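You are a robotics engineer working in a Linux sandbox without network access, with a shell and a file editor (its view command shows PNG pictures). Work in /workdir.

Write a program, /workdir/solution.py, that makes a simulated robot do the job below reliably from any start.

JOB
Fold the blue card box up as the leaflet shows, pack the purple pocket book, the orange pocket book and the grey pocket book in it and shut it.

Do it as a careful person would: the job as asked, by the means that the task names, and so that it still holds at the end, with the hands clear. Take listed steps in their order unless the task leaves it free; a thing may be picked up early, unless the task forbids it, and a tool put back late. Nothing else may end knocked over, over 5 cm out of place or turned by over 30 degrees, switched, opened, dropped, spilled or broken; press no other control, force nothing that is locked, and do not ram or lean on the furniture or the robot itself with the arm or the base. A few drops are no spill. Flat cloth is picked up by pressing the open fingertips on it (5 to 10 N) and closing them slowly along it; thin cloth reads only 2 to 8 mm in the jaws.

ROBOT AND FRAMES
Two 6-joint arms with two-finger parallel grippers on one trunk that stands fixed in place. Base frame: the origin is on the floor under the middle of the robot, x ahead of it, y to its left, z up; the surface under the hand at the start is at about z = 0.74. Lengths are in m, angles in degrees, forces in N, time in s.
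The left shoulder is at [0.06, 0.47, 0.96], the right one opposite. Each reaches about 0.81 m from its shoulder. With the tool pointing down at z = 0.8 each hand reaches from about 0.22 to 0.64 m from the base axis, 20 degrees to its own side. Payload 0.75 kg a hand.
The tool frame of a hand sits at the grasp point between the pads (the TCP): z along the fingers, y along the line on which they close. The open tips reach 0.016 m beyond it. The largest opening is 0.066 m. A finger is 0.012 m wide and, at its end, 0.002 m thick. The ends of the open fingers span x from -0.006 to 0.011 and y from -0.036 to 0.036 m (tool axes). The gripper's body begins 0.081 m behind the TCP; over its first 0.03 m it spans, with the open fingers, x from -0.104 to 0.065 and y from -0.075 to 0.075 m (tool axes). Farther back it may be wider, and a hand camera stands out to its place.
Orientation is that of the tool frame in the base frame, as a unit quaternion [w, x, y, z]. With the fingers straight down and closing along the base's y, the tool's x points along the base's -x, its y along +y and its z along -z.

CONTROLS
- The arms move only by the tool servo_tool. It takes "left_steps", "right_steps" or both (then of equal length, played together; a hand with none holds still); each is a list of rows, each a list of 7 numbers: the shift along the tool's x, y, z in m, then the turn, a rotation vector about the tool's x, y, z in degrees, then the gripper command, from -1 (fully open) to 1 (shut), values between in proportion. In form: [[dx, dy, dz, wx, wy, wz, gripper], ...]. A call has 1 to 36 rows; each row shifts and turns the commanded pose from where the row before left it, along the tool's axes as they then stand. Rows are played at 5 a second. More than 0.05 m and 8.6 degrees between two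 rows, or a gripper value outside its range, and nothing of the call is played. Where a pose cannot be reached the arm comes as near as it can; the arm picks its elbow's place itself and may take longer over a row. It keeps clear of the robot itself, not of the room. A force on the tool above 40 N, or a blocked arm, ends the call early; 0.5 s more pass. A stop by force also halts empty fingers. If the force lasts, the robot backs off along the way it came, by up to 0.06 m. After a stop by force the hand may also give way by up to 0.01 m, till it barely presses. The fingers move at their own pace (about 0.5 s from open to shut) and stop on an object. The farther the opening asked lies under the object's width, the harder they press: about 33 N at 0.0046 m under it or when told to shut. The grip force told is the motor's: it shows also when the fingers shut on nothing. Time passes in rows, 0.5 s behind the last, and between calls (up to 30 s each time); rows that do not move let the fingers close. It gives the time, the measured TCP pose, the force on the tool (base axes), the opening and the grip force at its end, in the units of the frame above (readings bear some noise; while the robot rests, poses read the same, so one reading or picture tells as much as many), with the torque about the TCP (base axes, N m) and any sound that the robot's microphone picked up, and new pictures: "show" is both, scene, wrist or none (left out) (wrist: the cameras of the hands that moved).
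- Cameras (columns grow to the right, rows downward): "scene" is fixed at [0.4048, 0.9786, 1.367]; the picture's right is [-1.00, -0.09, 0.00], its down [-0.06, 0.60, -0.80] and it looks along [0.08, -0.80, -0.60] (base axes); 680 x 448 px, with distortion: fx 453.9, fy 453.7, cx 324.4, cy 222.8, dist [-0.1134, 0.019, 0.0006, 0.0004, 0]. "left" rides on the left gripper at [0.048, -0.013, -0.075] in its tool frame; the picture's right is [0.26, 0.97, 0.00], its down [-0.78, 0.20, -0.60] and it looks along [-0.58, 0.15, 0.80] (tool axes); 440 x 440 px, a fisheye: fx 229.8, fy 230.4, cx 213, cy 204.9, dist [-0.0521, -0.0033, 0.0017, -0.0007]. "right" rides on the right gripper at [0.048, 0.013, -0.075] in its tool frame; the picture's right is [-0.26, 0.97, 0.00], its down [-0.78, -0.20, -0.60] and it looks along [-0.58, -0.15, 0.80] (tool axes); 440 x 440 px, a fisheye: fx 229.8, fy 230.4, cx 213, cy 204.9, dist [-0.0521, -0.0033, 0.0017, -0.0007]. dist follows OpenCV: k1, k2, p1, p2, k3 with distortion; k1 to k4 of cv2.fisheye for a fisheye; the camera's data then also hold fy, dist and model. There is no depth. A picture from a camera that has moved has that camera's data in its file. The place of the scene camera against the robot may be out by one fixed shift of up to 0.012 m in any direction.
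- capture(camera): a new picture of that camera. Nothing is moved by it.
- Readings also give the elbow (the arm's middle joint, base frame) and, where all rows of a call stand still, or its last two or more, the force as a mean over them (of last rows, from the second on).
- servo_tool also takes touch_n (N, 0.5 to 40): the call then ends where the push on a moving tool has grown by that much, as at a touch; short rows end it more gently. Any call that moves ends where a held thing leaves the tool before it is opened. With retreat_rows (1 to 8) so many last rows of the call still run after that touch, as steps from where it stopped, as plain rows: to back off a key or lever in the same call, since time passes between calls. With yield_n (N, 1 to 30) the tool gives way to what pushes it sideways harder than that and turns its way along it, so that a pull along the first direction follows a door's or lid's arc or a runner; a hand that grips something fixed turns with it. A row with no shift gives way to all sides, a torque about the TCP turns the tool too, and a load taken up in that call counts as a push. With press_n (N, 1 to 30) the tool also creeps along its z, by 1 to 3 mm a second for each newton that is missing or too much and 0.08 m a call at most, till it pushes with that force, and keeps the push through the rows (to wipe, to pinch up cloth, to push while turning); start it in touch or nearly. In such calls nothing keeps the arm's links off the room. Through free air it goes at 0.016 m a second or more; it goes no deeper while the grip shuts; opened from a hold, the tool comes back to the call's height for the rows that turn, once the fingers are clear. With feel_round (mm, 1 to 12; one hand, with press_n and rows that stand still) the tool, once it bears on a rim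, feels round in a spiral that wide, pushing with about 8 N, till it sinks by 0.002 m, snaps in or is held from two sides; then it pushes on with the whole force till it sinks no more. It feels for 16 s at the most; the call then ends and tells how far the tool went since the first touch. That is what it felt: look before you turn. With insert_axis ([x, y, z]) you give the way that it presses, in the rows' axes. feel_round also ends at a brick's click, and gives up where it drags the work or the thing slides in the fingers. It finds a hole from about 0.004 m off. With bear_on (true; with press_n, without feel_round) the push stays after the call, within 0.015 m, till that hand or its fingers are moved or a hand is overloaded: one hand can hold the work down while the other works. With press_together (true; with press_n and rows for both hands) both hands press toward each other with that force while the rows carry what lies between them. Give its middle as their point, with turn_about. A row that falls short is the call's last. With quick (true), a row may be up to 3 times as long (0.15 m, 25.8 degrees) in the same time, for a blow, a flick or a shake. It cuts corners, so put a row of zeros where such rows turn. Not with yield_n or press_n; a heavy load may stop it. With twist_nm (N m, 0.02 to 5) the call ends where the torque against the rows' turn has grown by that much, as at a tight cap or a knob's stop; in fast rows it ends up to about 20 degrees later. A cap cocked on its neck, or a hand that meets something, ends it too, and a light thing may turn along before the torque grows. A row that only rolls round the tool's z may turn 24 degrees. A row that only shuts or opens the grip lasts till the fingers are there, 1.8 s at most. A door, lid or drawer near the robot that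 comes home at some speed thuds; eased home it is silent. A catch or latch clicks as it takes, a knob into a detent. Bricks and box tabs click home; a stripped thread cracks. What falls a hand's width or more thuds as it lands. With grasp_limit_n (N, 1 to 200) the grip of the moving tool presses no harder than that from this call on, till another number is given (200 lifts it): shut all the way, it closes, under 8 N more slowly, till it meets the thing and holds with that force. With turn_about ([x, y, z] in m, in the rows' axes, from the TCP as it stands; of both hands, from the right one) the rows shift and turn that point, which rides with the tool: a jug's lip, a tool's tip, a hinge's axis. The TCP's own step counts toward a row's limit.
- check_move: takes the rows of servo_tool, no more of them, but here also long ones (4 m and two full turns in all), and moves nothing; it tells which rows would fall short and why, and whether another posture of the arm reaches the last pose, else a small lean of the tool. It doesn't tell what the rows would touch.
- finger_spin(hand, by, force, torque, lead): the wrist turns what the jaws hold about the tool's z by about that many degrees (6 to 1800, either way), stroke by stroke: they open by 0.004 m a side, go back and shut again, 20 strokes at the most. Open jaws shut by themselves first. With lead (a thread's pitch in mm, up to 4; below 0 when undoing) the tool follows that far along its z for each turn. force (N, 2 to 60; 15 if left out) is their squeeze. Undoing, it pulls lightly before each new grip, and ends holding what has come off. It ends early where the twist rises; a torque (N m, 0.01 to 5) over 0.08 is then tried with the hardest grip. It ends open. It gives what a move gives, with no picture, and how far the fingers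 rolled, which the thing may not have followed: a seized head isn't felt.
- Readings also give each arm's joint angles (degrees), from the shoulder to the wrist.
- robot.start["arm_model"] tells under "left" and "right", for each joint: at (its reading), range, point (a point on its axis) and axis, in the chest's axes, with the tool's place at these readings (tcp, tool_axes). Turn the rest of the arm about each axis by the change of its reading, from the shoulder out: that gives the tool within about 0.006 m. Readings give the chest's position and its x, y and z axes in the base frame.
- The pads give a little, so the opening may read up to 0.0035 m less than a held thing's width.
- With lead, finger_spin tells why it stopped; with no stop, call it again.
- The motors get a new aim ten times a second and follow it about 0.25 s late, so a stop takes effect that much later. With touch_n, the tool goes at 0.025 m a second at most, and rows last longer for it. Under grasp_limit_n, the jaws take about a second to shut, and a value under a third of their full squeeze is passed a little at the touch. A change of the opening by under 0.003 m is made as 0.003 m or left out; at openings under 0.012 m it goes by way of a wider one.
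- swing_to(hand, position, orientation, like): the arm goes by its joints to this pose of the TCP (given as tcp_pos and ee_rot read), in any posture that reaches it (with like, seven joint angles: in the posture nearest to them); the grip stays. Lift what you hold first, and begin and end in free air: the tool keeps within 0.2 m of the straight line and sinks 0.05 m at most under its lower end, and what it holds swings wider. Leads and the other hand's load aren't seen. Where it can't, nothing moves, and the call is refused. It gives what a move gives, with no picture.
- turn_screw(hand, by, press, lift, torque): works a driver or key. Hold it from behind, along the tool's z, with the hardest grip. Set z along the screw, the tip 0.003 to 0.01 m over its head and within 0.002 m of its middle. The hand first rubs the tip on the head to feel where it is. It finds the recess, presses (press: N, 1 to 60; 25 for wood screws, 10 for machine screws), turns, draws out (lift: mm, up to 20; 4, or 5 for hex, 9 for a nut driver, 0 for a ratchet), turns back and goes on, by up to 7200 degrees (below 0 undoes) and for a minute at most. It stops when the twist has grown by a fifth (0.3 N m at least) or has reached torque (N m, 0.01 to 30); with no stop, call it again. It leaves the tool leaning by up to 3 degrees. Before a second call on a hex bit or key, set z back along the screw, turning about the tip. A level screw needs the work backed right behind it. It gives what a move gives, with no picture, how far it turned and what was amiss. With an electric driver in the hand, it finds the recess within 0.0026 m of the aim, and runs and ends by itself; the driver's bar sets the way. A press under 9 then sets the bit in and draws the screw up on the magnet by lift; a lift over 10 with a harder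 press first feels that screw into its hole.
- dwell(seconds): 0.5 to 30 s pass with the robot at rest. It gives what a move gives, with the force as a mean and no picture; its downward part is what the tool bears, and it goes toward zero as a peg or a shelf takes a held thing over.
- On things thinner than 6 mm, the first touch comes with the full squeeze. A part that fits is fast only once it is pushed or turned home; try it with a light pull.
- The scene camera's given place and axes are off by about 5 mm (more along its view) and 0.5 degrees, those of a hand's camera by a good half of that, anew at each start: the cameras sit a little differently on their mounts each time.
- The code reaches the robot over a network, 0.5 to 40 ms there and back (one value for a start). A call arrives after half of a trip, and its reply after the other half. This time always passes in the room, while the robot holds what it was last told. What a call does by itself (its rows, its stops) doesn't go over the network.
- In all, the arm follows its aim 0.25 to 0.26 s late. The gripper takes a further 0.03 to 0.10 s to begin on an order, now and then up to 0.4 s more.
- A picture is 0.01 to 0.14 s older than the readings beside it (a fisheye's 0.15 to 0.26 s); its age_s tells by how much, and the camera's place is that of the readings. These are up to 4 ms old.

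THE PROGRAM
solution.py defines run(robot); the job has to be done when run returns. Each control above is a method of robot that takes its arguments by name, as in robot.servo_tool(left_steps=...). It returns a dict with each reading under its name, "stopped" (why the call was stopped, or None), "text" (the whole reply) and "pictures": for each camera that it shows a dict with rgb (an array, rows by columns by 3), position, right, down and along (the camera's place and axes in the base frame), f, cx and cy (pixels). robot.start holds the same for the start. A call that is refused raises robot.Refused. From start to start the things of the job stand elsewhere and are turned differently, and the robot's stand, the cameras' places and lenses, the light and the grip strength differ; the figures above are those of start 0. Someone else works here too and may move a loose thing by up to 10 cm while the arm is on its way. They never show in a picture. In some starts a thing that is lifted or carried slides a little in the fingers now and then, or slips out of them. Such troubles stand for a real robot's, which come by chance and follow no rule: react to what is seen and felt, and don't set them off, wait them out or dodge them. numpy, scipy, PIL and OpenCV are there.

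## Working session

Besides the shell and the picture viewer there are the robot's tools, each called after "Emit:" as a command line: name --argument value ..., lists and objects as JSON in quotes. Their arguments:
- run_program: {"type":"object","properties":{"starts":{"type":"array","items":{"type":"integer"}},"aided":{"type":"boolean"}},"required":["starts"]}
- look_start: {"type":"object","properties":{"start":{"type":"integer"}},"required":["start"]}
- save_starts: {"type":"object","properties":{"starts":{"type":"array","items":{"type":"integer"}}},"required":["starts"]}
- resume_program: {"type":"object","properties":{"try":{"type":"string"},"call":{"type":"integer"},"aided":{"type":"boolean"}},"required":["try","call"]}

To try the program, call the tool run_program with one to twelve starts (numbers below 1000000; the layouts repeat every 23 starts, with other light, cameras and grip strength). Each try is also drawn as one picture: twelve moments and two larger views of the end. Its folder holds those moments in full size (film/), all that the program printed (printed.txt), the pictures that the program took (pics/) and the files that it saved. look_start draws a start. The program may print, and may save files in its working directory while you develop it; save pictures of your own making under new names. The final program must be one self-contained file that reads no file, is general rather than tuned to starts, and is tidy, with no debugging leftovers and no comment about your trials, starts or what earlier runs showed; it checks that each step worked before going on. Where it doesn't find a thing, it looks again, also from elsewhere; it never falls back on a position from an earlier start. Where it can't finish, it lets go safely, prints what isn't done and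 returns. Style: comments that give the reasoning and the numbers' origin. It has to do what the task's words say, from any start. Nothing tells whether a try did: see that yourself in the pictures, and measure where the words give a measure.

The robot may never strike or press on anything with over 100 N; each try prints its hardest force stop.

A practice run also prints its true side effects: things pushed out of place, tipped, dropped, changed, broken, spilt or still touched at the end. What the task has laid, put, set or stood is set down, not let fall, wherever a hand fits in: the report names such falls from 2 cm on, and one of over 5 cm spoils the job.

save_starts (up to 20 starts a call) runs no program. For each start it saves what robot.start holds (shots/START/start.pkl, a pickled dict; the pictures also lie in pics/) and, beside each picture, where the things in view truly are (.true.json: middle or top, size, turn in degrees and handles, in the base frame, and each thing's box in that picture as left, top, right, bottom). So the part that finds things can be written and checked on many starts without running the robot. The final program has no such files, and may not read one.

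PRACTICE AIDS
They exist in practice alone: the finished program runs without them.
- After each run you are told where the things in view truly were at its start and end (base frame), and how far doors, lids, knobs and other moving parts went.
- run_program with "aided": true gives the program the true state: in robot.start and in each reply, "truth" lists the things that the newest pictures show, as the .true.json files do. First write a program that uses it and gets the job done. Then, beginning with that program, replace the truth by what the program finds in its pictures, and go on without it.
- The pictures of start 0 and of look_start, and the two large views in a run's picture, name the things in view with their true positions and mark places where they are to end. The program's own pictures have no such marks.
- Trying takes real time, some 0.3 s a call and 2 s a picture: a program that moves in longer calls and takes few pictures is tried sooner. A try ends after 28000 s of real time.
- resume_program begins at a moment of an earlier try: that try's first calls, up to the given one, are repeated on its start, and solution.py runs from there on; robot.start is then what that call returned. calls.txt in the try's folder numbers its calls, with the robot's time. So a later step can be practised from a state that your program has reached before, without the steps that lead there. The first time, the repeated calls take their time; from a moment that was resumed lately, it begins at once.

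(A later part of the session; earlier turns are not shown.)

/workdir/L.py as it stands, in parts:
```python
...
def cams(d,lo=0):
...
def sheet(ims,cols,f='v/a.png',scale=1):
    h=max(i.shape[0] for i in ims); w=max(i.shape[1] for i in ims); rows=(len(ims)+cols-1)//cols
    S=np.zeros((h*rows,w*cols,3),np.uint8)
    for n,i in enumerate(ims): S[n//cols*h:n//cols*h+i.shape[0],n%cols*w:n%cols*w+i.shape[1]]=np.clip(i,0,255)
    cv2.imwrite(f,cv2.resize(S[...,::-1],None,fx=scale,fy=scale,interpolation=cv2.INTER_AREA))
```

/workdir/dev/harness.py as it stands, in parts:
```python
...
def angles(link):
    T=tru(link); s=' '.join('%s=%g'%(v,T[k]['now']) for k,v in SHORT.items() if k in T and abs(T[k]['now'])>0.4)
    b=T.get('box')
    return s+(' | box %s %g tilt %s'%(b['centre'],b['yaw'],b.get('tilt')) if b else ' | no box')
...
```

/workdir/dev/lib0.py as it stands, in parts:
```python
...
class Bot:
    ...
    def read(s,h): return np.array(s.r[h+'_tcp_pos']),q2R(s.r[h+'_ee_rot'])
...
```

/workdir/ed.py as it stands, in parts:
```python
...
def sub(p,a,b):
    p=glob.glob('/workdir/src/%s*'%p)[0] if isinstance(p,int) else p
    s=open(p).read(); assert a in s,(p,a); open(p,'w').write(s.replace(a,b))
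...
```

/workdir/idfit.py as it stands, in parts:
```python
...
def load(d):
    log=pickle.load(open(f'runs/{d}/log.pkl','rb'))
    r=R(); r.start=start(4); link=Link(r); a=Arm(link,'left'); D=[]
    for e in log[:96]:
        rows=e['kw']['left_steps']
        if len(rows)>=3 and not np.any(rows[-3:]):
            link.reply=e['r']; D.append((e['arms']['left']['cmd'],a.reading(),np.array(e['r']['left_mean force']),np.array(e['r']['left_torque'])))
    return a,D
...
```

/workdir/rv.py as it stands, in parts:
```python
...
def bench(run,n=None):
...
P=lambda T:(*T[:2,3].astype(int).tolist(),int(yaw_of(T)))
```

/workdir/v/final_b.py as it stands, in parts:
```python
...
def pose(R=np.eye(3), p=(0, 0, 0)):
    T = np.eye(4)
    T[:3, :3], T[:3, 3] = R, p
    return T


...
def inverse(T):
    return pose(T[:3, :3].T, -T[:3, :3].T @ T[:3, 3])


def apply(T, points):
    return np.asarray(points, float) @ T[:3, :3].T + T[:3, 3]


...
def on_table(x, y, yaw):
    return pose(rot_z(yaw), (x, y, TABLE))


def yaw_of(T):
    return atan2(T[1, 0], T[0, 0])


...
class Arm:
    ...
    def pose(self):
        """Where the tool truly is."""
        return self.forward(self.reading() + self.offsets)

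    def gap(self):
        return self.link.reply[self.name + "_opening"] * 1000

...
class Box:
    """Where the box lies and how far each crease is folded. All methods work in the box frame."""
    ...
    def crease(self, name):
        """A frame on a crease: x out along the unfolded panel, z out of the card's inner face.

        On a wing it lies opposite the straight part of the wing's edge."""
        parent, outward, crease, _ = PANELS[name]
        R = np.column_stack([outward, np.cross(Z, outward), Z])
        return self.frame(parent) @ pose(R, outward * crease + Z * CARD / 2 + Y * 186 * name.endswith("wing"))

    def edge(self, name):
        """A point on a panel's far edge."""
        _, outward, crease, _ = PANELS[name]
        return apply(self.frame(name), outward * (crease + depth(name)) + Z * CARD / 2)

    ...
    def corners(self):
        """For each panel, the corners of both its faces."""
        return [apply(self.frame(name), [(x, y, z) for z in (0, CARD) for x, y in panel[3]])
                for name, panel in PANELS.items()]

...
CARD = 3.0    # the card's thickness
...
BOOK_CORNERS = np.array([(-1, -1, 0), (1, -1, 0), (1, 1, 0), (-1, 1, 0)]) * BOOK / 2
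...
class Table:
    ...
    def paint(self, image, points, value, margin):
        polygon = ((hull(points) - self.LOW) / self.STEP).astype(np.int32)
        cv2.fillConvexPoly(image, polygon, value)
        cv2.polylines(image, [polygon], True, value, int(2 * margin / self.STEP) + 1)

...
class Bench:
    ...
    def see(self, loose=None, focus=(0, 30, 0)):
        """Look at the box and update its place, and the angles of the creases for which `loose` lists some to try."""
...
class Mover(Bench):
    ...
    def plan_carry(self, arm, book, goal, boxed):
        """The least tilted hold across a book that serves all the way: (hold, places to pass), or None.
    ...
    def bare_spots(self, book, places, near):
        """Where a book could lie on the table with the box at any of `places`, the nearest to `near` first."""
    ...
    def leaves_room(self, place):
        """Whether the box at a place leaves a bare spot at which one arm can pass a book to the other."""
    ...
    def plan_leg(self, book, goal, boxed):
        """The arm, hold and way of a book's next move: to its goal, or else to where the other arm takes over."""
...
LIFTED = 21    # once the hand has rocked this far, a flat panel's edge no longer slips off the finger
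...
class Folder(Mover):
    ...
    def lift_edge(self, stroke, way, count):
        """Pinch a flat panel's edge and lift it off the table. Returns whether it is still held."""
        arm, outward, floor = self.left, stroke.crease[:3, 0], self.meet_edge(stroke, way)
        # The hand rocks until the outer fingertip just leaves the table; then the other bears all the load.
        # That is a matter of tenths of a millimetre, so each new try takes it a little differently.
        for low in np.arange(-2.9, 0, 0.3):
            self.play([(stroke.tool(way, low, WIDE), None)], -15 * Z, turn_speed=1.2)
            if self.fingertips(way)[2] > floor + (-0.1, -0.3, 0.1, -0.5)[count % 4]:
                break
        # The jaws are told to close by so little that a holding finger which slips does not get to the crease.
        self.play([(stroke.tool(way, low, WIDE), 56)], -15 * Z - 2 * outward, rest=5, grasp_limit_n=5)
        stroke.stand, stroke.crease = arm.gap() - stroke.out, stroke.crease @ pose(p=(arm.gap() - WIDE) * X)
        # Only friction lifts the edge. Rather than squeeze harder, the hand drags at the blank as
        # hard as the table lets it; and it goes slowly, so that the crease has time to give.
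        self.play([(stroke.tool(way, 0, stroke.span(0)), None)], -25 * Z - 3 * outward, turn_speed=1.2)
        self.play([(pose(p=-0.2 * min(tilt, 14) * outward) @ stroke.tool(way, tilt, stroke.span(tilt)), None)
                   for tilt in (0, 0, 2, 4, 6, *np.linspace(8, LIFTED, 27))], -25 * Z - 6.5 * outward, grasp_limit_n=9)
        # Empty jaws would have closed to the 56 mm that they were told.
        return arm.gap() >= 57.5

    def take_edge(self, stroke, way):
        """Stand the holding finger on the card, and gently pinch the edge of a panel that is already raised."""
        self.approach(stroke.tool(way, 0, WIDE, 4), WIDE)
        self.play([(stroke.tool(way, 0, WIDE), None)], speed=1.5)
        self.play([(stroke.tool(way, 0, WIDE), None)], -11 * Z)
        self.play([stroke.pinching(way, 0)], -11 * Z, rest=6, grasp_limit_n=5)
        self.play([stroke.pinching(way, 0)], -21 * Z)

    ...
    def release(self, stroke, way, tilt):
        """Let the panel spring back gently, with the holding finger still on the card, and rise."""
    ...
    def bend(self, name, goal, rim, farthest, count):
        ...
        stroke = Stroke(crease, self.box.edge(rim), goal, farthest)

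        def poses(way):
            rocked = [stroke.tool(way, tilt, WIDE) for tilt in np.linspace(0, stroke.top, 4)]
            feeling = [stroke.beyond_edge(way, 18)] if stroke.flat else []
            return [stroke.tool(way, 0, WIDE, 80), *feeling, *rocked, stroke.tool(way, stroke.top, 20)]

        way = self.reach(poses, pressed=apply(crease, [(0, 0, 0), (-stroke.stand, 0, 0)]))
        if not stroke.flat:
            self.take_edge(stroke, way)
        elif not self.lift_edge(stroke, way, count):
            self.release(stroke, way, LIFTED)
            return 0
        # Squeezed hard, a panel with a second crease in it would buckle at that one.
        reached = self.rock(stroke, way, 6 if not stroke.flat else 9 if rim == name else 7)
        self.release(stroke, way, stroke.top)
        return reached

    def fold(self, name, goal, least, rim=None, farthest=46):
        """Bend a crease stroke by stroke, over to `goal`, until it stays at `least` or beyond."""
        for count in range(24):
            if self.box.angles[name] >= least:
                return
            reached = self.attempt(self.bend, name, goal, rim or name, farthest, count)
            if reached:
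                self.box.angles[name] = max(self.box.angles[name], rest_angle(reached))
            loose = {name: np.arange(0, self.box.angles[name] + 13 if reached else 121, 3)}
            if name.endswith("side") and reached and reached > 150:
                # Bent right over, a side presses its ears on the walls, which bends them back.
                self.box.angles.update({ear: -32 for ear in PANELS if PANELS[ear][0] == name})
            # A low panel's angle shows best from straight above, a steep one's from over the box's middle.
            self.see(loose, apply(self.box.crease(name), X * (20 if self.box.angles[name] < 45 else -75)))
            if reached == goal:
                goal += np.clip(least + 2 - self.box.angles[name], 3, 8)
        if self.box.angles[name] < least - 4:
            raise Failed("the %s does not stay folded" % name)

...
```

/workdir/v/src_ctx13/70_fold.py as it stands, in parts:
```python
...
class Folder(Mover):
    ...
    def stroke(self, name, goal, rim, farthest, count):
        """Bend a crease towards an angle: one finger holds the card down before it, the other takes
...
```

```bash
cd /workdir && sed -n 183,232p runs/097*start80/out.txt | sed 's/LS=.*IW=[0-9.]* //' | cut -c1-200; ls runs/097_start80; ls runs/097_start80/pics | tail -30; cat L.py; grep -n "def check_box" -A22 dev/*.py | head -40
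```

```text
#878 see 0.98 183 err [-1.5 -1.2] 0.5 wt-2 iw+3 | box [0.393, 0.229, 0.741] -115 tilt 0
#878 checkpoint packed
#878 slide [332.52 275.38] -115
#890 see 0.98 189 err [-1.1 -1.8] 0.5 wt-3 iw+4 | box [0.334, 0.273, 0.741] -115 tilt 0
#901 over 1.0
#901 met -0.6 tips [-25.9  -0.5   4.5] [40.  -0.8 -1.1] open 66.1 0.0 F [ 2. -9. -3.] RW=0.5 | box [0.331, 0.271, 0.741] -117 tilt 0
#909 left lid wing -1.7 o=65.5 O=61.9 tips [-26.1   1.4   1.2] [31.2  1.9 22.7] open 61.2 7.8 F [ 6.  9. 25.] LW=37.8 RW=0.5 | box [0.329, 0.27, 0.742] -117 tilt 0
#910 left lid wing top 45 d=26 O=52.0 tips [-20.7   1.5   2.2] [ 6.5  1.2 28.8] open 38.1 0.0 F [ 5.  7. 16.] LW=25 RW=0.5 | box [0.329, 0.27, 0.742] -117 tilt 0
#917 see 0.99 98 err [-2.1 -0.7] 0.1 wt-3 lw-24 LS=91.3 LFE=89.6 LBE=88.4 RBE=87.2 WT=93.2 LW=25 RW=0.5 | box [0.33, 0.268, 0.741] -117 tilt 0
#926 over 0.9
#926 met -0.5 tips [-25.8  -1.4   4.8] [40.  -1.8 -1.2] open 66.1 0.0 F [  2. -11.  -4.] LW=24.7 RW=0.5 | box [0.328, 0.267, 0.741] -118 tilt 0
#934 left lid wing -1.7 o=63.7 O=60.3 tips [-21.7   0.1   1.1] [29.7  0.5 20.3] open 54.9 0.2 F [ 6.  4. 22.] LW=65.6 RW=0.5 | box [0.328, 0.267, 0.742] -118 tilt 0
#941 see 0.99 113 err [-1.6 -0.8] 0.3 wt-3 lw-11 LS=91.3 LFE=89.6 LBE=88.4 RBE=87.2 WT=93.2 LW=14.1 RW=0.5 | box [0.328, 0.267, 0.741] -118 tilt 0
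#949 over 2.0
#949 met -0.6 tips [-25.9  -2.1   5.6] [40.  -2.6 -0.1] open 66.1 0.0 F [ 1. -6. -3.] LW=15.5 RW=0.5 | box [0.325, 0.265, 0.741] -119 tilt 0
#957 left lid wing -1.7 o=65.1 O=61.5 tips [-24.9   0.1   1.3] [27.8  0.8 21. ] open 56.3 0.1 F [ 6.  4. 23.] LW=59.5 RW=0.5 | box [0.325, 0.265, 0.742] -119 tilt 0
#964 see 0.99 114 err [-2.2 -1.6] 0.1 wt-3 lw-17 LS=91.3 LFE=89.6 LBE=88.4 RBE=87.2 WT=93.2 LW=18.2 RW=0.5 | box [0.325, 0.265, 0.741] -119 tilt 0
#971 over 1.1
#971 met -0.9 tips [-25.2  -2.    4.6] [40.  -2.4 -1.3] open 65.5 0.5 F [  2. -11.  -3.] LW=19.9 RW=0.5 | box [0.323, 0.263, 0.741] -120 tilt 0
#975 left lid wing -2.9 o=64.0 O=60.6 tips [-23.1   1.1   1.4] [28.3  1.2 20.7] open 54.9 0.0 F [ 5.  4. 24.] LW=61.9 RW=0.5 | box [0.321, 0.262, 0.742] -120 tilt 0
#982 see 0.99 94 err [-2.4 -1.6] 0.2 wt-3 lw-26 LS=91.3 LFE=89.6 LBE=88.4 RBE=87.2 WT=93.2 LW=29.1 RW=0.5 | box [0.321, 0.262, 0.741] -120 tilt 0
#988 over 0.4
#988 met -0.7 tips [-25.8  -0.    4.5] [40.  -0.3 -1.8] open 66.1 0.0 F [  1. -10.  -4.] LW=29.1 RW=0.5 | box [0.321, 0.262, 0.741] -121 tilt 0
#992 left lid wing -2.9 o=64.0 O=60.6 tips [-23.3   0.1   1.2] [27.8  0.6 20.4] open 54.6 0.0 F [ 5.  6. 24.] LW=70.4 RW=0.5 | box [0.32, 0.261, 0.742] -121 tilt 0
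#999 see 0.99 98 err [-2.  -1.4] 0.2 wt-3 lw-29 LS=91.3 LFE=89.6 LBE=88.3 RBE=87.2 WT=93.2 LW=28.2 RW=0.5 | box [0.319, 0.261, 0.741] -121 tilt 0
#1005 over 0.5
#1005 met -0.9 tips [-25.8  -1.2   4.1] [40.  -1.5 -1.9] open 66.1 0.1 F [  2. -11.  -3.] LW=30 RW=0.5 | box [0.319, 0.261, 0.741] -122 tilt 0
#1009 left lid wing -2.9 o=62.3 O=59.1 tips [-20.9  -0.    1.6] [31.1  0.8 21.2] open 55.6 0.0 F [ 6.  6. 24.] LW=67.9 RW=0.5 | box [0.317, 0.26, 0.742] -122 tilt 0
#1016 see 0.99 97 err [-2. -1.] 0.1 wt-3 lw-29 LS=91.3 LFE=89.6 LBE=88.3 RBE=87.2 WT=93.2 LW=28.4 RW=0.5 | box [0.317, 0.26, 0.741] -122 tilt 0
#1022 over 1.7
#1022 met -0.9 tips [-25.2  -2.5   5.4] [40.  -2.5 -0.7] open 65.5 0.1 F [  2. -10.  -4.] LW=30.4 RW=0.5 | box [0.316, 0.26, 0.741] -122 tilt 0
#1027 left lid wing -2.6 o=63.7 O=60.3 tips [-23.3  -0.4   1.2] [28.1  0.3 20.5] open 54.9 0.1 F [ 5.  3. 24.] LW=71.4 RW=0.5 | box [0.315, 0.259, 0.742] -122 tilt 0
#1034 see 0.99 106 err [-1.7 -0.7] 0.3 wt-3 lw-50 LS=91.3 LFE=89.6 LBE=88.3 RBE=87.2 WT=93.3 LW=29.9 RW=0.5 | box [0.314, 0.259, 0.741] -122 tilt 0
#1040 over 0.5
#1040 met -0.6 tips [-25.5  -1.7   4.5] [40.  -1.9 -1.6] open 65.8 0.1 F [ 2. -8. -4.] LW=32.7 RW=0.5 | box [0.314, 0.258, 0.741] -123 tilt 0
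#1044 left lid wing -2.9 o=63.7 O=60.3 tips [-23.2   0.    1.4] [28.6  0.7 20.8] open 55.3 0.1 F [ 5.  4. 24.] LW=72.6 RW=0.5 | box [0.312, 0.258, 0.742] -123 tilt 0
#1051 see 0.99 115 err [-1.  -1.1] 0.4 wt-3 lw-2 LS=91.3 LFE=89.6 LBE=88.3 RBE=87.2 WT=93.3 LW=34.7 RW=0.5 | box [0.312, 0.258, 0.741] -123 tilt 0
#1061 left lid wing top 45 d=27 O=17.0 tips [-23.1   1.8   2. ] [-3.   1.7 22. ] open 28.3 0.1 F [ 5.  7. 23.] LW=114.4 RW=0.5 | box [0.312, 0.258, 0.742] -123 tilt 0
#1062 closed g=156 end=12.5 tips [-22.9   1.7   1.8] [-15.2   1.6   9.5] open 10.9 0.0 F [ 2.  2. 20.] LW=150.3 RW=0.5 | box [0.312, 0.258, 0.742] -123 tilt 0
#1070 see 0.99 146 err [-0.1 -1.6] 0.5 wt-3 iw+4 lw-2 LW=89.1 RW=0.5 | box [0.312, 0.257, 0.741] -123 tilt 0
#1081 left lid wing top 35 d=46 O=36.2 tips [-45.    0.8   2.1] [-5.3  1.  29.5] open 48.3 0.0 F [ 4.  3. 20.] LW=110.3 RW=0.5 | box [0.312, 0.257, 0.742] -123 tilt 0
#1082 closed g=159 end=19.1 tips [-42.3   1.4   2.1] [-26.    1.4  13.5] open 19.9 0.2 F [ 4.  5. 20.] LW=155.8 RW=0.5 | box [0.312, 0.257, 0.742] -122 tilt 0
#1090 see 0.99 143 err [-0.9 -1.4] 0.4 wt-3 iw+4 lw-2 LW=93.1 RW=0.5 | box [0.312, 0.257, 0.741] -123 tilt 0
#1101 over 0.5
#1101 met 0.7 tips [40.   1.8 -0.3] [-25.8   0.9   5.6] open 66.1 0.1 F [ 5. 11. -4.] RS=89.6 RFE=89.6 LBE=88.3 RBE=87.2 IW=85.9 LW=93 | box [0.312, 0.261, 0.741] -121 tilt 0
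#1108 right lid wing -2.0 o=65.5 O=61.9 tips [30.7 -2.7 23.2] [-27.   -2.6   1.8] open 61.6 8.8 F [ 6.  8. 22.] RS=89.6 RFE=89.6 LBE=88.3 RBE=87.2 IW=85.9 LW=93 RW=37 | box [0.313, 0.265, 0.742] -121 
#1109 right lid wing top 45 d=26 O=52.0 tips [16.  -3.1 33.5] [-14.9  -3.2   3. ] open 43.4 5.5 F [ 7.  1. 16.] RS=89.6 RFE=89.6 LBE=88.3 RBE=87.2 IW=85.9 LW=92.9 RW=58.5 | box [0.312, 0.267, 0.742] -
#1118 see 0.98 139 err [-0.9 -1.5] 0.5 wt-3 lw-2 RS=89.6 RFE=89.6 LBE=88.2 RBE=87.2 WT=93.3 LW=92.9 RW=28.7 | box [0.311, 0.272, 0.741] -118 tilt 0
#1126 right lid wing top 45 d=25 O=32.3 tips [-2.1 -0.5 22.3] [-22.2  -0.6   2.5] open 28.3 0.1 F [ 3. -6. 21.] RS=89.6 RFE=89.6 LBE=88.2 RBE=87.2 IW=85.9 LW=92.9 RW=114.2 | box [0.311, 0.272, 0.742] 
#1127 closed g=154 end=12.5 tips [-13.8  -0.6   9.6] [-21.5  -0.7   1.9] open 10.9 0.0 F [ 4. -4. 20.] RS=89.6 RFE=89.6 LBE=88.2 RBE=87.2 IW=85.9 LW=92.9 RW=151 | box [0.311, 0.272, 0.742] -118 tilt 0
calls.txt
film
film.png
log.pkl
out.txt
pics
printed.txt
solution.py
states.pkl
table.pkl
820_left.json
820_left.png
823_left.json
823_left.png
828_right.json
828_right.png
834_left.json
834_left.png
852_left.json
852_left.png
865_left.json
865_left.png
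868_left.json
868_left.png
881_right.json
881_right.png
902_right.json
902_right.png
907_left.json
907_left.png
919_left.json
919_left.png
922_left.json
922_left.png
942_left.json
942_left.png
954_left.json
954_left.png
982_left.json
982_left.png
import glob
exec(''.join(open(f).read() for f in sorted(glob.glob('/workdir/src/*.py')))+open('/workdir/dev/harness.py').read())
import json
def last(): return sorted(glob.glob('/workdir/runs/*'))[-1]
def truth0(i):
    T={}
    for c in ['scene','left','right']:
        for t in json.load(open(f'/workdir/shots/{i}/pics/000_{c}.true.json'))['things']: T[t['name'].replace('blue card box','').strip() or 'box']=t
    return T
def start(i): return pickle.load(open(f'/workdir/shots/{i}/start.pkl','rb'))
class R: pass
def cams(d,lo=0):
    "all hand pictures of a run, placed as the program had them"
    i=int(d.split('start')[-1]); LOG=pickle.load(open(d+'/log.pkl','rb')); out=[]
    link=R(); link.reply={}
    for e in LOG:
        link.reply={**link.reply,**e['r']}
        for name in ('left','right'):
            if name in e['r'].get('pictures',{}) and e['n']>lo and e['control']=='servo_tool':
                arm=Arm.__new__(Arm); arm.__dict__.update(e['arms'][name]['all']); arm.link=link
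                link.call=lambda *a,**k:e['r']; c=arm.look(); c.n=e['n']; c.name=name; c.truth=tru(link); out.append(c)
    return out
def sheet(ims,cols,f='v/a.png',scale=1):
    h=max(i.shape[0] for i in ims); w=max(i.shape[1] for i in ims); rows=(len(ims)+cols-1)//cols
    S=np.zeros((h*rows,w*cols,3),np.uint8)
    for n,i in enumerate(ims): S[n//cols*h:n//cols*h+i.shape[0],n%cols*w:n%cols*w+i.shape[1]]=np.clip(i,0,255)
    cv2.imwrite(f,cv2.resize(S[...,::-1],None,fx=scale,fy=scale,interpolation=cv2.INTER_AREA))
```

```bash
cd /workdir && cat > w1.py <<'E'
from L import *
cs=[c for c in cams('runs/097_start80',880) if c.n in (890,917,941,982,1034,1051,1070,1118)]
sheet([c.raw for c in cs],4,scale=0.9)
print([(c.n) for c in cs]); print(cs[0].truth.keys() if hasattr(cs[0].truth,'keys') else cs[0].truth)
E
python3 w1.py; cat dev/harness.py | head -120
```

```text
[890, 917, 941, 982, 1034, 1051, 1070, 1118]
dict_keys(['box', 'purple pocket book', 'inside', 'orange pocket book', 'grey pocket book', 'wall top', 'right back ear', 'inner wall', 'front wall', 'left back ear', 'right side', 'right front ear', 'back wall', 'left side', 'left front ear', 'lid'])
# ---- dev harness
import pickle, traceback, base64, zlib, time
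np.set_printoptions(precision=2,suppress=True,linewidth=170)
BENCH=[];LOG=[];OUT=[];STATES={}
def say(*a): OUT.append('#%d '%Link.n+' '.join(str(x) for x in a))
Link.n=0
_call=Link.call
def _logged(self,control,**kw):
    r=_call(self,control,**kw); Link.n+=1
    for l in r['text'].split('\n'):
        if re.search('sound|click|thud|heard|microph',l): say('SOUND',l[:120])
    LOG.append(dict(bench=BENCH[0].state() if BENCH else None,n=Link.n,control=control,kw=kw,r=r,arms={k:dict(off=a.offsets,mount=a.mount,cmd=a.command,all=pickle.loads(pickle.dumps({k:v for k,v in a.__dict__.items() if k!='link'}))) for k,a in getattr(self,'arms',{}).items()}))
    return r
Link.call=_logged
_ai=Arm.__init__
def _arm_init(self,link,name):
    _ai(self,link,name); link.__dict__.setdefault('arms',{})[name]=self
Arm.__init__=_arm_init
def tru(link):
    return {t['name'].replace('blue card box','').strip() or 'box':t for t in link.reply.get('truth',[])}
SHORT={'left side':'LS','right side':'RS','left front ear':'LFE','right front ear':'RFE','left back ear':'LBE','right back ear':'RBE','front wall':'FW','wall top':'WT','inner wall':'IW','back wall':'BW','lid':'LID','lid flap':'FL','left lid wing':'LW','right lid wing':'RW'}
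def angles(link):
    T=tru(link); s=' '.join('%s=%g'%(v,T[k]['now']) for k,v in SHORT.items() if k in T and abs(T[k]['now'])>0.4)
    b=T.get('box')
    return s+(' | box %s %g tilt %s'%(b['centre'],b['yaw'],b.get('tilt')) if b else ' | no box')
def checkpoint(name,link,**extra):
    STATES[name]=dict(n=Link.n,arms={k:{a:b for a,b in v.__dict__.items() if a!='link'} for k,v in link.arms.items()},extra=extra)
    STATES[name]=pickle.loads(pickle.dumps(STATES[name])); say('checkpoint',name)
def restore(robot):
    S=pickle.loads(zlib.decompress(base64.b64decode(RESUME))); link=Link(robot); Link.n=S['n']; link.arms={}
    for k,d in S['arms'].items():
        a=Arm.__new__(Arm); a.push=np.zeros(3); a.__dict__.update(d); a.link=link; link.arms[k]=a; a.__dict__.setdefault('sent',a.forward(a.command)); a.__dict__.setdefault('checks',20)
    return link,S['extra']
def run(robot):
    try: main(robot)
    except Exception: say(traceback.format_exc()); print('EXC')
    if BENCH and BENCH[0].table: pickle.dump(dict(BENCH[0].table.__dict__),open('table.pkl','wb'))
    pickle.dump(LOG,open('log.pkl','wb')); pickle.dump(STATES,open('states.pkl','wb')); open('out.txt','w').write('\n'.join(OUT)+'\n')
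def rep(arm,box,tag,show='none'):
    g=float(np.clip(1-2*arm.opening/WIDE,-1,1))
    if show!='none': arm.link.call('servo_tool',show=show,**{arm.name+'_steps':[[0.]*6+[g]]})
    r=arm.link.reply; T=inverse(box)@arm.pose(); o=r[arm.name+'_opening']*1000
    f=lambda v:np.round(v,1)
    say(tag,'tips',f(apply(T,TIP+(0,-o/2,0))),f(apply(T,TIP+(0,o/2,0))),'open %.1f'%o,r[arm.name+'_grasp_force'],'F',np.round(box[:3,:3].T@r.get(arm.name+'_mean force') if 'mean force' in r['text'] else box[:3,:3].T@r[arm.name+'_contact_force']),angles(arm.link))
def tbox(link,box,ref):
    t=tru(link)['box']; return on_table(*(box[:2,3]+np.array(t['centre'][:2])*1000-ref),yaw_of(box))

FLAT={}
def true_box(link,box):
    """dev: the box state from the truth"""
    T=tru(link); P=[];Q=[]
    for k in PANELS:
        if k in T: box.angles[k]=T[k]['now']
    box.place=np.eye(4)
    for k,t in T.items():
        if k in CENTRES: P.append(apply(box.frame(k if k!='box' else 'base'),CENTRES[k])[:2]); Q.append(np.array(t['centre'][:2])*1000)
    P=np.array(P);Q=np.array(Q);p=P-P.mean(0);q=Q-Q.mean(0)
    yaw=atan2((p[:,0]*q[:,1]-p[:,1]*q[:,0]).sum(),(p*q).sum())
    box.place=on_table(*(Q.mean(0)-rot_z(yaw)[:2,:2]@P.mean(0)),yaw)
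    return box
CENTRES={'front wall': (0.3, -88.6, 1.5), 'wall top': (0.1, -115.8, 1.5), 'inner wall': (-0.2, -143.0, 1.5), 'back wall': (-0.0, 87.6, 1.5), 'lid': (0.1, 171.2, 1.5), 'lid flap': (-0.2, 249.3, 1.5), 'left side': (-130.4, -0.2, 1.5), 'left front ear': (-130.7, -90.1, 1.5), 'left back ear': (-130.4, 87.4, 1.5), 'left lid wing': (-119.7, 174.1, 1.5), 'box': (0.0, 0.0, 1.5)}
for _k,_v in list(CENTRES.items()):
    if _k.startswith('left'): CENTRES['right'+_k[4:]]=(-_v[0],_v[1],_v[2])
def true_book(link,c):
    t=tru(link).get(c+' pocket book'); return None if t is None else pose(rot_z(t['yaw']),np.array(t['centre'])*1000-Z*8)
```

View /workdir/v/a.png

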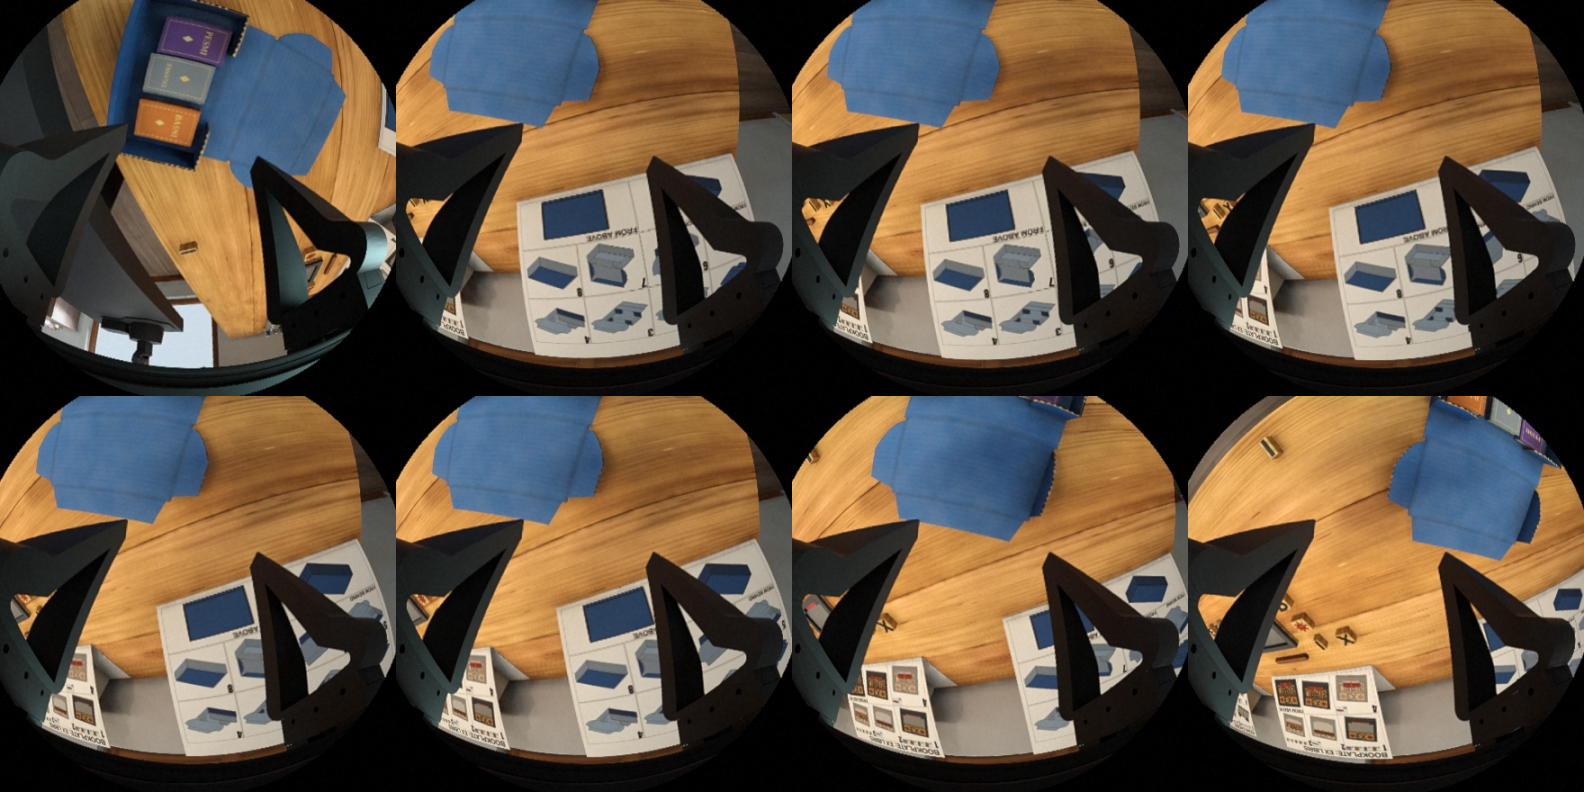

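```bash
cd /workdir && cat sl.py; cat > w2.py <<'E'
import glob,re,sys
S={'left side':'LS','right side':'RS','front wall':'FW','wall top':'WT','lid flap':'FL','left lid wing':'LW','right lid wing':'RW'}
from collections import defaultdict
res=defaultdict(list)
for d in sorted(glob.glob('runs/0[789]*/out.txt'))+sorted(glob.glob('runs/1*/out.txt')):
    L=open(d).read().split('\n')
    for i,l in enumerate(L):
        m=re.match(r'#(\d+) ([a-z ]+) (-?[\d.]+) o=.* open ([\d.]+) ',l)
        if not m: continue
        name=m[2]; k=S[name]; ok=float(m[4])>=57.5
        g=lambda l:float((re.search(k+r'=([-\d.]+)',l) or [0,0])[1])
        nxt=next((x for x in L[i+1:] if ' see ' in x),'')
        e=re.search(' '+k.lower()+r'([-+]\d+)',nxt)
        rocked=L[i+1] if ' top ' in L[i+1] and ' d=' in L[i+1] else None
        held=rocked and float(re.search(r'open [\d.]+ ([\d.]+)',rocked)[1])>1.5
        res[name].append((d[5:-8],'ok' if ok and held else 'rockslip' if ok else 'liftslip',round(g(l)),round(g(nxt)),int(e[1]) if e else 0))
for n,r in res.items():
    ok=[x for x in r if x[1]=='ok']
    print(n,len(ok),'ok; err range',min(x[4] for x in ok),max(x[4] for x in ok))
    for kind in ('rockslip','liftslip'): print('   ',kind,[x[2:] for x in r if x[1]==kind])
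E
python3 w2.py
```

```text
# sl.py glob: flat strokes, ok (+) or slipped (-)
import sys,glob,re
for d in sorted(glob.glob('runs/'+sys.argv[1])):
    out=[]; L=open(d+'/out.txt').read().split('\n')
    for i,l in enumerate(L):
        m=re.match(r'#(\d+) ([a-z ]+) (-[\d.]+) o=([\d.]+) O=.*open ([\d.]+)',l)
        if m: out.append(''.join(w[0] for w in m[2].split())+('+' if float(m[5])>=57.5 else '-'+m[1]))
    print(d[5:],*out)
left side 20 ok; err range -2 0
    rockslip [(31, 11, 0), (30, 9, 5), (31, 18, -2), (32, 22, 0), (31, 17, -2), (32, 19, 0), (32, 21, -2), (30, 10, 0), (35, 19, -2), (30, 16, -2), (30, 15, -3), (30, 22, -2), (31, 23, 0), (34, 21, 0), (29, 14, -2)]
    liftslip [(2, 2, -2), (0, 0, -3), (0, 0, -3), (0, 0, -3), (0, 0, -2), (0, 0, -2), (0, 0, 11), (6, 6, 3), (4, 4, 0), (0, 0, 0), (0, 0, -4), (1, 1, -3), (0, 0, 11), (4, 4, 11), (1, 1, 0), (0, 0, -8), (0, 0, -8), (8, 8, -3), (41, 17, -4), (50, 23, -4), (29, 8, 0), (3, 3, -2), (0, 0, -2), (0, 0, -3), (0, 0, -2), (5, 5, 0), (38, 15, 0), (0, 0, 0), (0, 0, 0), (0, 0, 0), (4, 4, -3), (5, 5, 0), (0, 0, 0), (1, 1, -2), (1, 1, -2), (1, 1, 0), (0, 0, -3), (0, 0, -3), (0, 0, -3), (1, 1, -3), (17, 17, 0), (0, 0, 0), (8, 8, 0), (48, 21, 0), (0, 0, 0), (0, 0, -3), (3, 3, 0), (47, 20, -2)]
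right side 18 ok; err range -3 0
    rockslip [(31, 12, -2), (30, 22, 0), (31, 14, 0), (31, 10, 0), (31, 20, 0), (31, 10, 0), (30, 12, -2), (32, 24, 0), (40, 20, 0), (30, 22, 0), (31, 18, 0), (30, 18, -2), (30, 19, -2), (38, 20, 0), (28, 8, 0), (30, 22, 0), (30, 19, 0), (32, 22, 0)]
    liftslip [(0, 0, 0), (5, 5, 0), (0, 0, 0), (0, 0, 0), (0, 0, 0), (4, 4, 0), (2, 2, 0), (5, 5, 0), (1, 1, 0), (2, 2, 0), (29, 9, 0), (5, 5, 0), (28, 8, 0), (2, 2, 0), (38, 14, 0), (47, 21, 0), (7, 7, 0), (36, 14, 0), (46, 20, 0), (0, 0, 0), (3, 3, 0), (0, 0, 0), (0, 0, 0), (5, 5, 0), (2, 2, 0), (0, 0, 2), (2, 2, 0), (3, 3, -2)]
wall top 37 ok; err range -8 21
    rockslip [(15, 8, 0), (16, 1, -3), (15, 0, 0), (14, 0, -2), (14, 0, -2), (15, 3, -2), (16, 11, -3), (15, 4, -2), (14, 0, 0), (16, 3, -3), (15, 7, 0), (16, 8, -3)]
    liftslip [(0, 0, -2), (2, 2, -2), (0, 0, 0), (0, 0, -2), (0, 0, -2), (0, 0, -2), (0, 0, -2), (0, 0, 0), (0, 0, -2), (0, 0, -2), (0, 0, 0), (0, 0, 0), (1, 1, -2), (40, 21, -7), (0, 0, 0), (0, 0, 0), (1, 1, 0), (0, 0, -2), (0, 0, 0), (0, 0, -2), (0, 0, -2), (0, 0, 0)]
left lid wing 22 ok; err range -3 0
    rockslip [(38, 34, -2), (38, 31, -3), (38, 29, -20), (37, 20, -4), (38, 30, -23), (37, 22, -14), (38, 21, -16), (58, 53, 0), (38, 25, -24)]
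    liftslip [(0, 0, -3), (3, 3, -5), (0, 0, -4), (0, 0, -3), (5, 5, 7), (0, 0, -2), (0, 0, -3), (0, 0, -4), (0, 0, -3), (0, 0, -4), (68, 32, -2), (0, 0, -5), (33, 11, -5), (10, 10, -9), (48, 20, -2), (0, 0, -2), (62, 22, -12), (62, 13, -9), (42, 20, -9), (59, 26, 0), (70, 28, -46), (70, 30, -48), (71, 30, -31), (73, 32, -30), (71, 33, -30), (76, 33, -28), (72, 33, -29), (75, 32, -3), (0, 0, -3), (63, 25, -3), (59, 29, -30), (69, 21, -18), (57, 29, -26), (67, 19, -14), (60, 28, -27), (67, 20, -19), (65, 15, -12), (58, 14, -13), (66, 14, -11), (60, 18, -17), (62, 29, -26), (70, 28, -29), (68, 28, -29), (71, 30, -50), (73, 35, -2)]
right lid wing 26 ok; err range 0 0
    rockslip [(37, 14, -2), (38, 28, -2), (37, 23, 0), (37, 19, -3)]
    liftslip [(0, 0, -2), (0, 0, 6), (0, 0, 0), (4, 4, -4), (60, 28, 0), (0, 0, 2), (36, 8, -5), (0, 0, 6), (0, 0, 0), (10, 10, -4), (47, 20, -3)]
lid flap 20 ok; err range -4 0
    rockslip [(37, 14, -4), (38, 14, -8), (56, 49, -7), (37, 14, -2), (37, 15, -4), (37, 16, -2), (8, 8, -6), (37, 14, -4), (55, 39, 0), (37, 14, -3), (38, 20, -4), (38, 15, -3)]
    liftslip [(6, 6, -2), (13, 13, 0), (10, 10, -3), (1, 1, 0), (36, 13, -2), (35, 16, -4), (56, 25, -4), (11, 11, 0), (49, 21, -3), (55, 25, -3), (55, 24, -3), (54, 25, -3), (11, 11, 0), (4, 4, -2)]
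front wall 34 ok; err range -7 7
    rockslip [(24, 5, 3)]
    liftslip [(26, 9, 3), (38, 16, 5)]
```

```bash
cd /workdir && cat rv.py | head -30; cat > w3.py <<'E'
from L import *
d='runs/097_start80'
LOG=pickle.load(open(d+'/log.pkl','rb')); byn={e['n']:e for e in LOG}
for c in cams(d,880):
    if c.n in (917,941,982,1034,1051,1070,1118):
        b=byn[c.n+1]['bench']; box=b['box'] if isinstance(b['box'],Box) else Box(*b['box'])
        n='right lid wing' if c.n==1118 else 'left lid wing'
        print(c.n, apply(inverse(box.place@box.crease(n)),c.pose[:3,3]), box.angles[n])
E
python3 w3.py
```

```text
exec(open('L.py').read()); import sys
def bench(run,n=None):
    d=glob.glob('runs/'+run)[0]; LOG=pickle.load(open(d+'/log.pkl','rb')); link=R(); link.reply={}
    for e in LOG:
        link.reply={**link.reply,**e['r']}
        if e['n']==n: break
    J=Packer.__new__(Packer); J.__dict__.update(e['bench']['d']); J.link=link; J.box=Box(**e['bench']['box'])
    for k in ('left','right'):
        a=Arm.__new__(Arm); a.__dict__.update(e['arms'][k]['all']); a.link=link; setattr(J,k,a)
    J.table=Table.__new__(Table); J.table.__dict__.update(pickle.load(open(d+'/table.pkl','rb')))
    return J
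P=lambda T:(*T[:2,3].astype(int).tolist(),int(yaw_of(T)))Traceback (most recent call last):
  File "/workdir/w3.py", line 6, in <module>
    b=byn[c.n+1]['bench']; box=b['box'] if isinstance(b['box'],Box) else Box(*b['box'])
                                                                         ~~~^^^^^^^^^^^
  File "<string>", line 608, in __init__
TypeError: 'str' object is not a mapping
```

```bash
cd /workdir && sed -i "s/box=b\['box'\] if.*/box=Box(**b['box'])/" w3.py && python3 w3.py
```

```text
917 [ 17.14  42.11 283.04] 0
941 [ 15.79  37.94 283.63] 0
982 [ 17.05  38.96 283.06] 0
1034 [ 12.6   37.37 283.41] 0
1051 [ 12.25  36.37 282.31] 32.743274273225424
1070 [-86.55  37.52 281.63] 87.10766999222801
1118 [ 53.58 -42.2  283.31] 28.07687673403173
```

```bash
cd /workdir && cat ed.py && cat > e1.py <<'E'
from ed import *
sub(70,'''"""Pinch a flat panel's edge and lift it off the table. Returns whether it is still held."""''','''"""Pinch a flat panel's edge and lift it off the table."""''')
sub(70,'''        # Empty jaws would have closed to the 56 mm that they were told.
        return arm.gap() >= 57.5
''','')
sub(70,'''        if not stroke.flat:
            self.take_edge(stroke, way)
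        elif not self.lift_edge(stroke, way, count):
            self.release(stroke, way, LIFTED)
            return 0
''','''        if stroke.flat:
            self.lift_edge(stroke, way, count)
        else:
            self.take_edge(stroke, way)
''')
sub(70,'''            # A low panel's angle shows best from straight above, a steep one's from over the box's middle.
            self.see(loose, apply(self.box.crease(name), X * (20 if self.box.angles[name] < 45 else -75)))''','''            # A steep panel is looked at from over the box's middle. From there a low one would have the
            # outline of a flat one, so that is looked at from beyond its edge.
            self.see(loose, apply(self.box.crease(name), X * (65 if self.box.angles[name] < 45 else -75)))''')
E
PYTHONPATH=. python3 e1.py; grep -n "checkpoint\|carry\|slide" runs/097_start83/out.txt | cut -c1-150; tail -30 runs/096_start83/calls.txt | cut -c1-160; ls runs/096_start83/pics | tail -12
```

```text
import glob
def sub(p,a,b):
    p=glob.glob('/workdir/src/%s*'%p)[0] if isinstance(p,int) else p
    s=open(p).read(); assert a in s,(p,a); open(p,'w').write(s.replace(a,b))
def cut(p,a,b,new):
    p=glob.glob('/workdir/src/%s*'%p)[0] if isinstance(p,int) else p
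    s=open(p).read(); i=s.index(a); j=s.index(b,i+1) if b else len(s); open(p,'w').write(s[:i]+new+s[j:])
7:#65 checkpoint found
28:#178 checkpoint right side
30:#185 carry left gap 53.2 h 40 1 tilt [ 0. -5.]
52:#309 checkpoint left side
53:#309 checkpoint sides
76:#373 slide [414.74 292.58] 52
84:#405 checkpoint ears
85:#405 slide [389.76 270.81] 17
114:#570 checkpoint front
117:#584 carry right gap 53.2 h 40 1 tilt [0. 0.]
120:#602 slide [330.11  85.7 ] -47
139:#660 checkpoint rolled
142:#675 checkpoint locked
143:#675 slide [330.6 178.7] -47
146:#699 carry right gap 53.3 h 40 1 tilt [0. 0.]
149:#722 carry left gap 53.2 h 68 4 tilt [0. 0.]
153:#749 carry right gap 54.8 h 40 1 tilt [12.  0.]
156:#769 carry left gap 0.0 h 40 4 tilt [0. 0.]
161:#788 carry left gap 53.2 h 40 4 tilt [ 0. -5.]
165:#818 carry right gap 53.2 h 40 1 tilt [0. 0.]
168:#837 carry left gap 53.2 h 40 4 tilt [0. 0.]
172:#866 checkpoint packed
181:#907 slide [304.83 193.49] -57
208:#1066 checkpoint flap
695 1184.2 s servo_tool
696 1185.3 s servo_tool
697 1186.6 s servo_tool
698 1187.5 s servo_tool
699 1188.3 s servo_tool
700 1189.5 s servo_tool
701 1190.2 s servo_tool
702 1190.9 s servo_tool
703 1192.6 s servo_tool
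704 1194.7 s servo_tool
705 1199.5 s servo_tool
706 1200.2 s servo_tool
707 1200.9 s servo_tool
708 1207.7 s servo_tool
709 1209.2 s servo_tool
710 1210.2 s servo_tool
711 1211.1 s servo_tool
712 1211.9 s servo_tool
713 1212.6 s servo_tool
714 1214.1 s servo_tool
715 1216.2 s servo_tool
716 1218.3 s servo_tool
717 1219.2 s servo_tool
718 1220.3 s servo_tool
719 1221.2 s servo_tool
720 1222.1 s servo_tool
721 1222.9 s servo_tool
722 1223.6 s servo_tool
723 1225.5 s servo_tool
724 1229.2 s servo_tool
737_left.json
737_left.png
740_left.json
740_left.png
757_left.json
757_left.png
760_left.json
760_left.png
765_right.json
765_right.png
781_right.json
781_right.png
```

```bash
cd /workdir && cat runs/096_start83/printed.txt; ls runs/096_start83; cat > w4.py <<'E'
exec(open('rv.py').read())
import time
J=bench('097_start83',735)
print(P(J.box.place),{k:P(v) for k,v in J.books.items()})
J.box.place=on_table(365,252,-97)
J.books={'orange':on_table(570,-87,-144),'grey':on_table(414,-266,yaw_of(J.books['grey']))}
goal=J.box.place@pose(p=(55,8,CARD)); book=J.books['orange']
for a in (J.left,J.right): print(a.name,bool(J.plan_carry(a,book,book,False)),bool(J.plan_carry(a,goal,goal,True)))
sp=list(J.bare_spots(book,[J.box.place],(380,40))); print(len(sp),sorted({P(s)[:2] for s in sp}))
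t=time.time()
try: r=J.plan_leg(book,goal,True); print(r[0].name,P(r[2][-1]))
except Failed as e: print(e)
print(time.time()-t,J.leaves_room(J.box.place))
im=np.dstack([J.table.free*200]*3).astype(np.uint8); im[...,2]+=J.table.air*50
for c in J.box.corners(): J.table.paint(im,apply(J.box.place,c),(0,0,255),0)
for b in J.books.values(): J.table.paint(im,apply(b,BOOK_CORNERS),(255,100,0),0)
im=cv2.resize(im[100:420,20:220],None,fx=1.4,fy=1.4)
sheet([im,cv2.imread('runs/096_start83/pics/781_right.png')[...,::-1],cv2.imread('runs/096_start83/pics/765_right.png')[...,::-1]],3)
E
python3 w4.py
```

```text
Gave up: a book lies out of reach. Not done: pack the books, fold the lid's wings and flap, shut the lid.
calls.txt
film
film.png
pics
printed.txt
solution.py
(330, 178, -46) {'orange': (570, -88, 36), 'grey': (420, -264, 4)}
left False True
right False False
561 [(300, 20), (300, 40), (300, 60), (320, -300), (320, -280), (320, -260), (320, -240), (320, -220), (320, -200), (320, -180), (320, -20), (320, 0), (320, 20), (320, 40), (320, 60), (340, -180), (340, -160), (340, -20), (340, 0), (340, 20), (340, 40), (340, 60), (360, -180), (360, -160), (360, -40), (360, -20), (360, 0), (360, 20), (360, 40), (360, 60), (380, -160), (380, -140), (380, -120), (380, -60), (380, -40), (380, -20), (380, 0), (380, 20), (380, 40), (400, -160), (400, -140), (400, -120), (400, -100), (400, -80), (400, -60), (400, -40), (400, -20), (400, 0), (400, 20), (400, 40), (420, -160), (420, -140), (420, -120), (420, -100), (420, -80), (420, -60), (420, -40), (420, -20), (420, 0), (420, 20), (420, 40), (440, -160), (440, -140), (440, -120), (440, -100), (440, -80), (440, -60), (440, -40), (440, -20), (440, 0), (440, 20), (440, 40), (460, -180), (460, -160), (460, -140), (460, -120), (460, -100), (460, -80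), (460, -60), (460, -40), (460, -20), (460, 0), (460, 20), (480, -180), (480, -160), (480, -140), (480, -120), (480, -100), (480, -80), (480, -60), (480, -40), (480, -20), (480, 0), (480, 20), (500, -160), (500, -140), (500, -120), (500, -100), (500, -80), (500, -60), (500, -40), (500, -20), (500, 0), (500, 20), (520, -160), (520, -140), (520, -120), (520, -100), (520, -80), (520, -60), (520, -40), (520, -20), (520, 0), (520, 20)]
a book lies out of reach
0.046729087829589844 True
```

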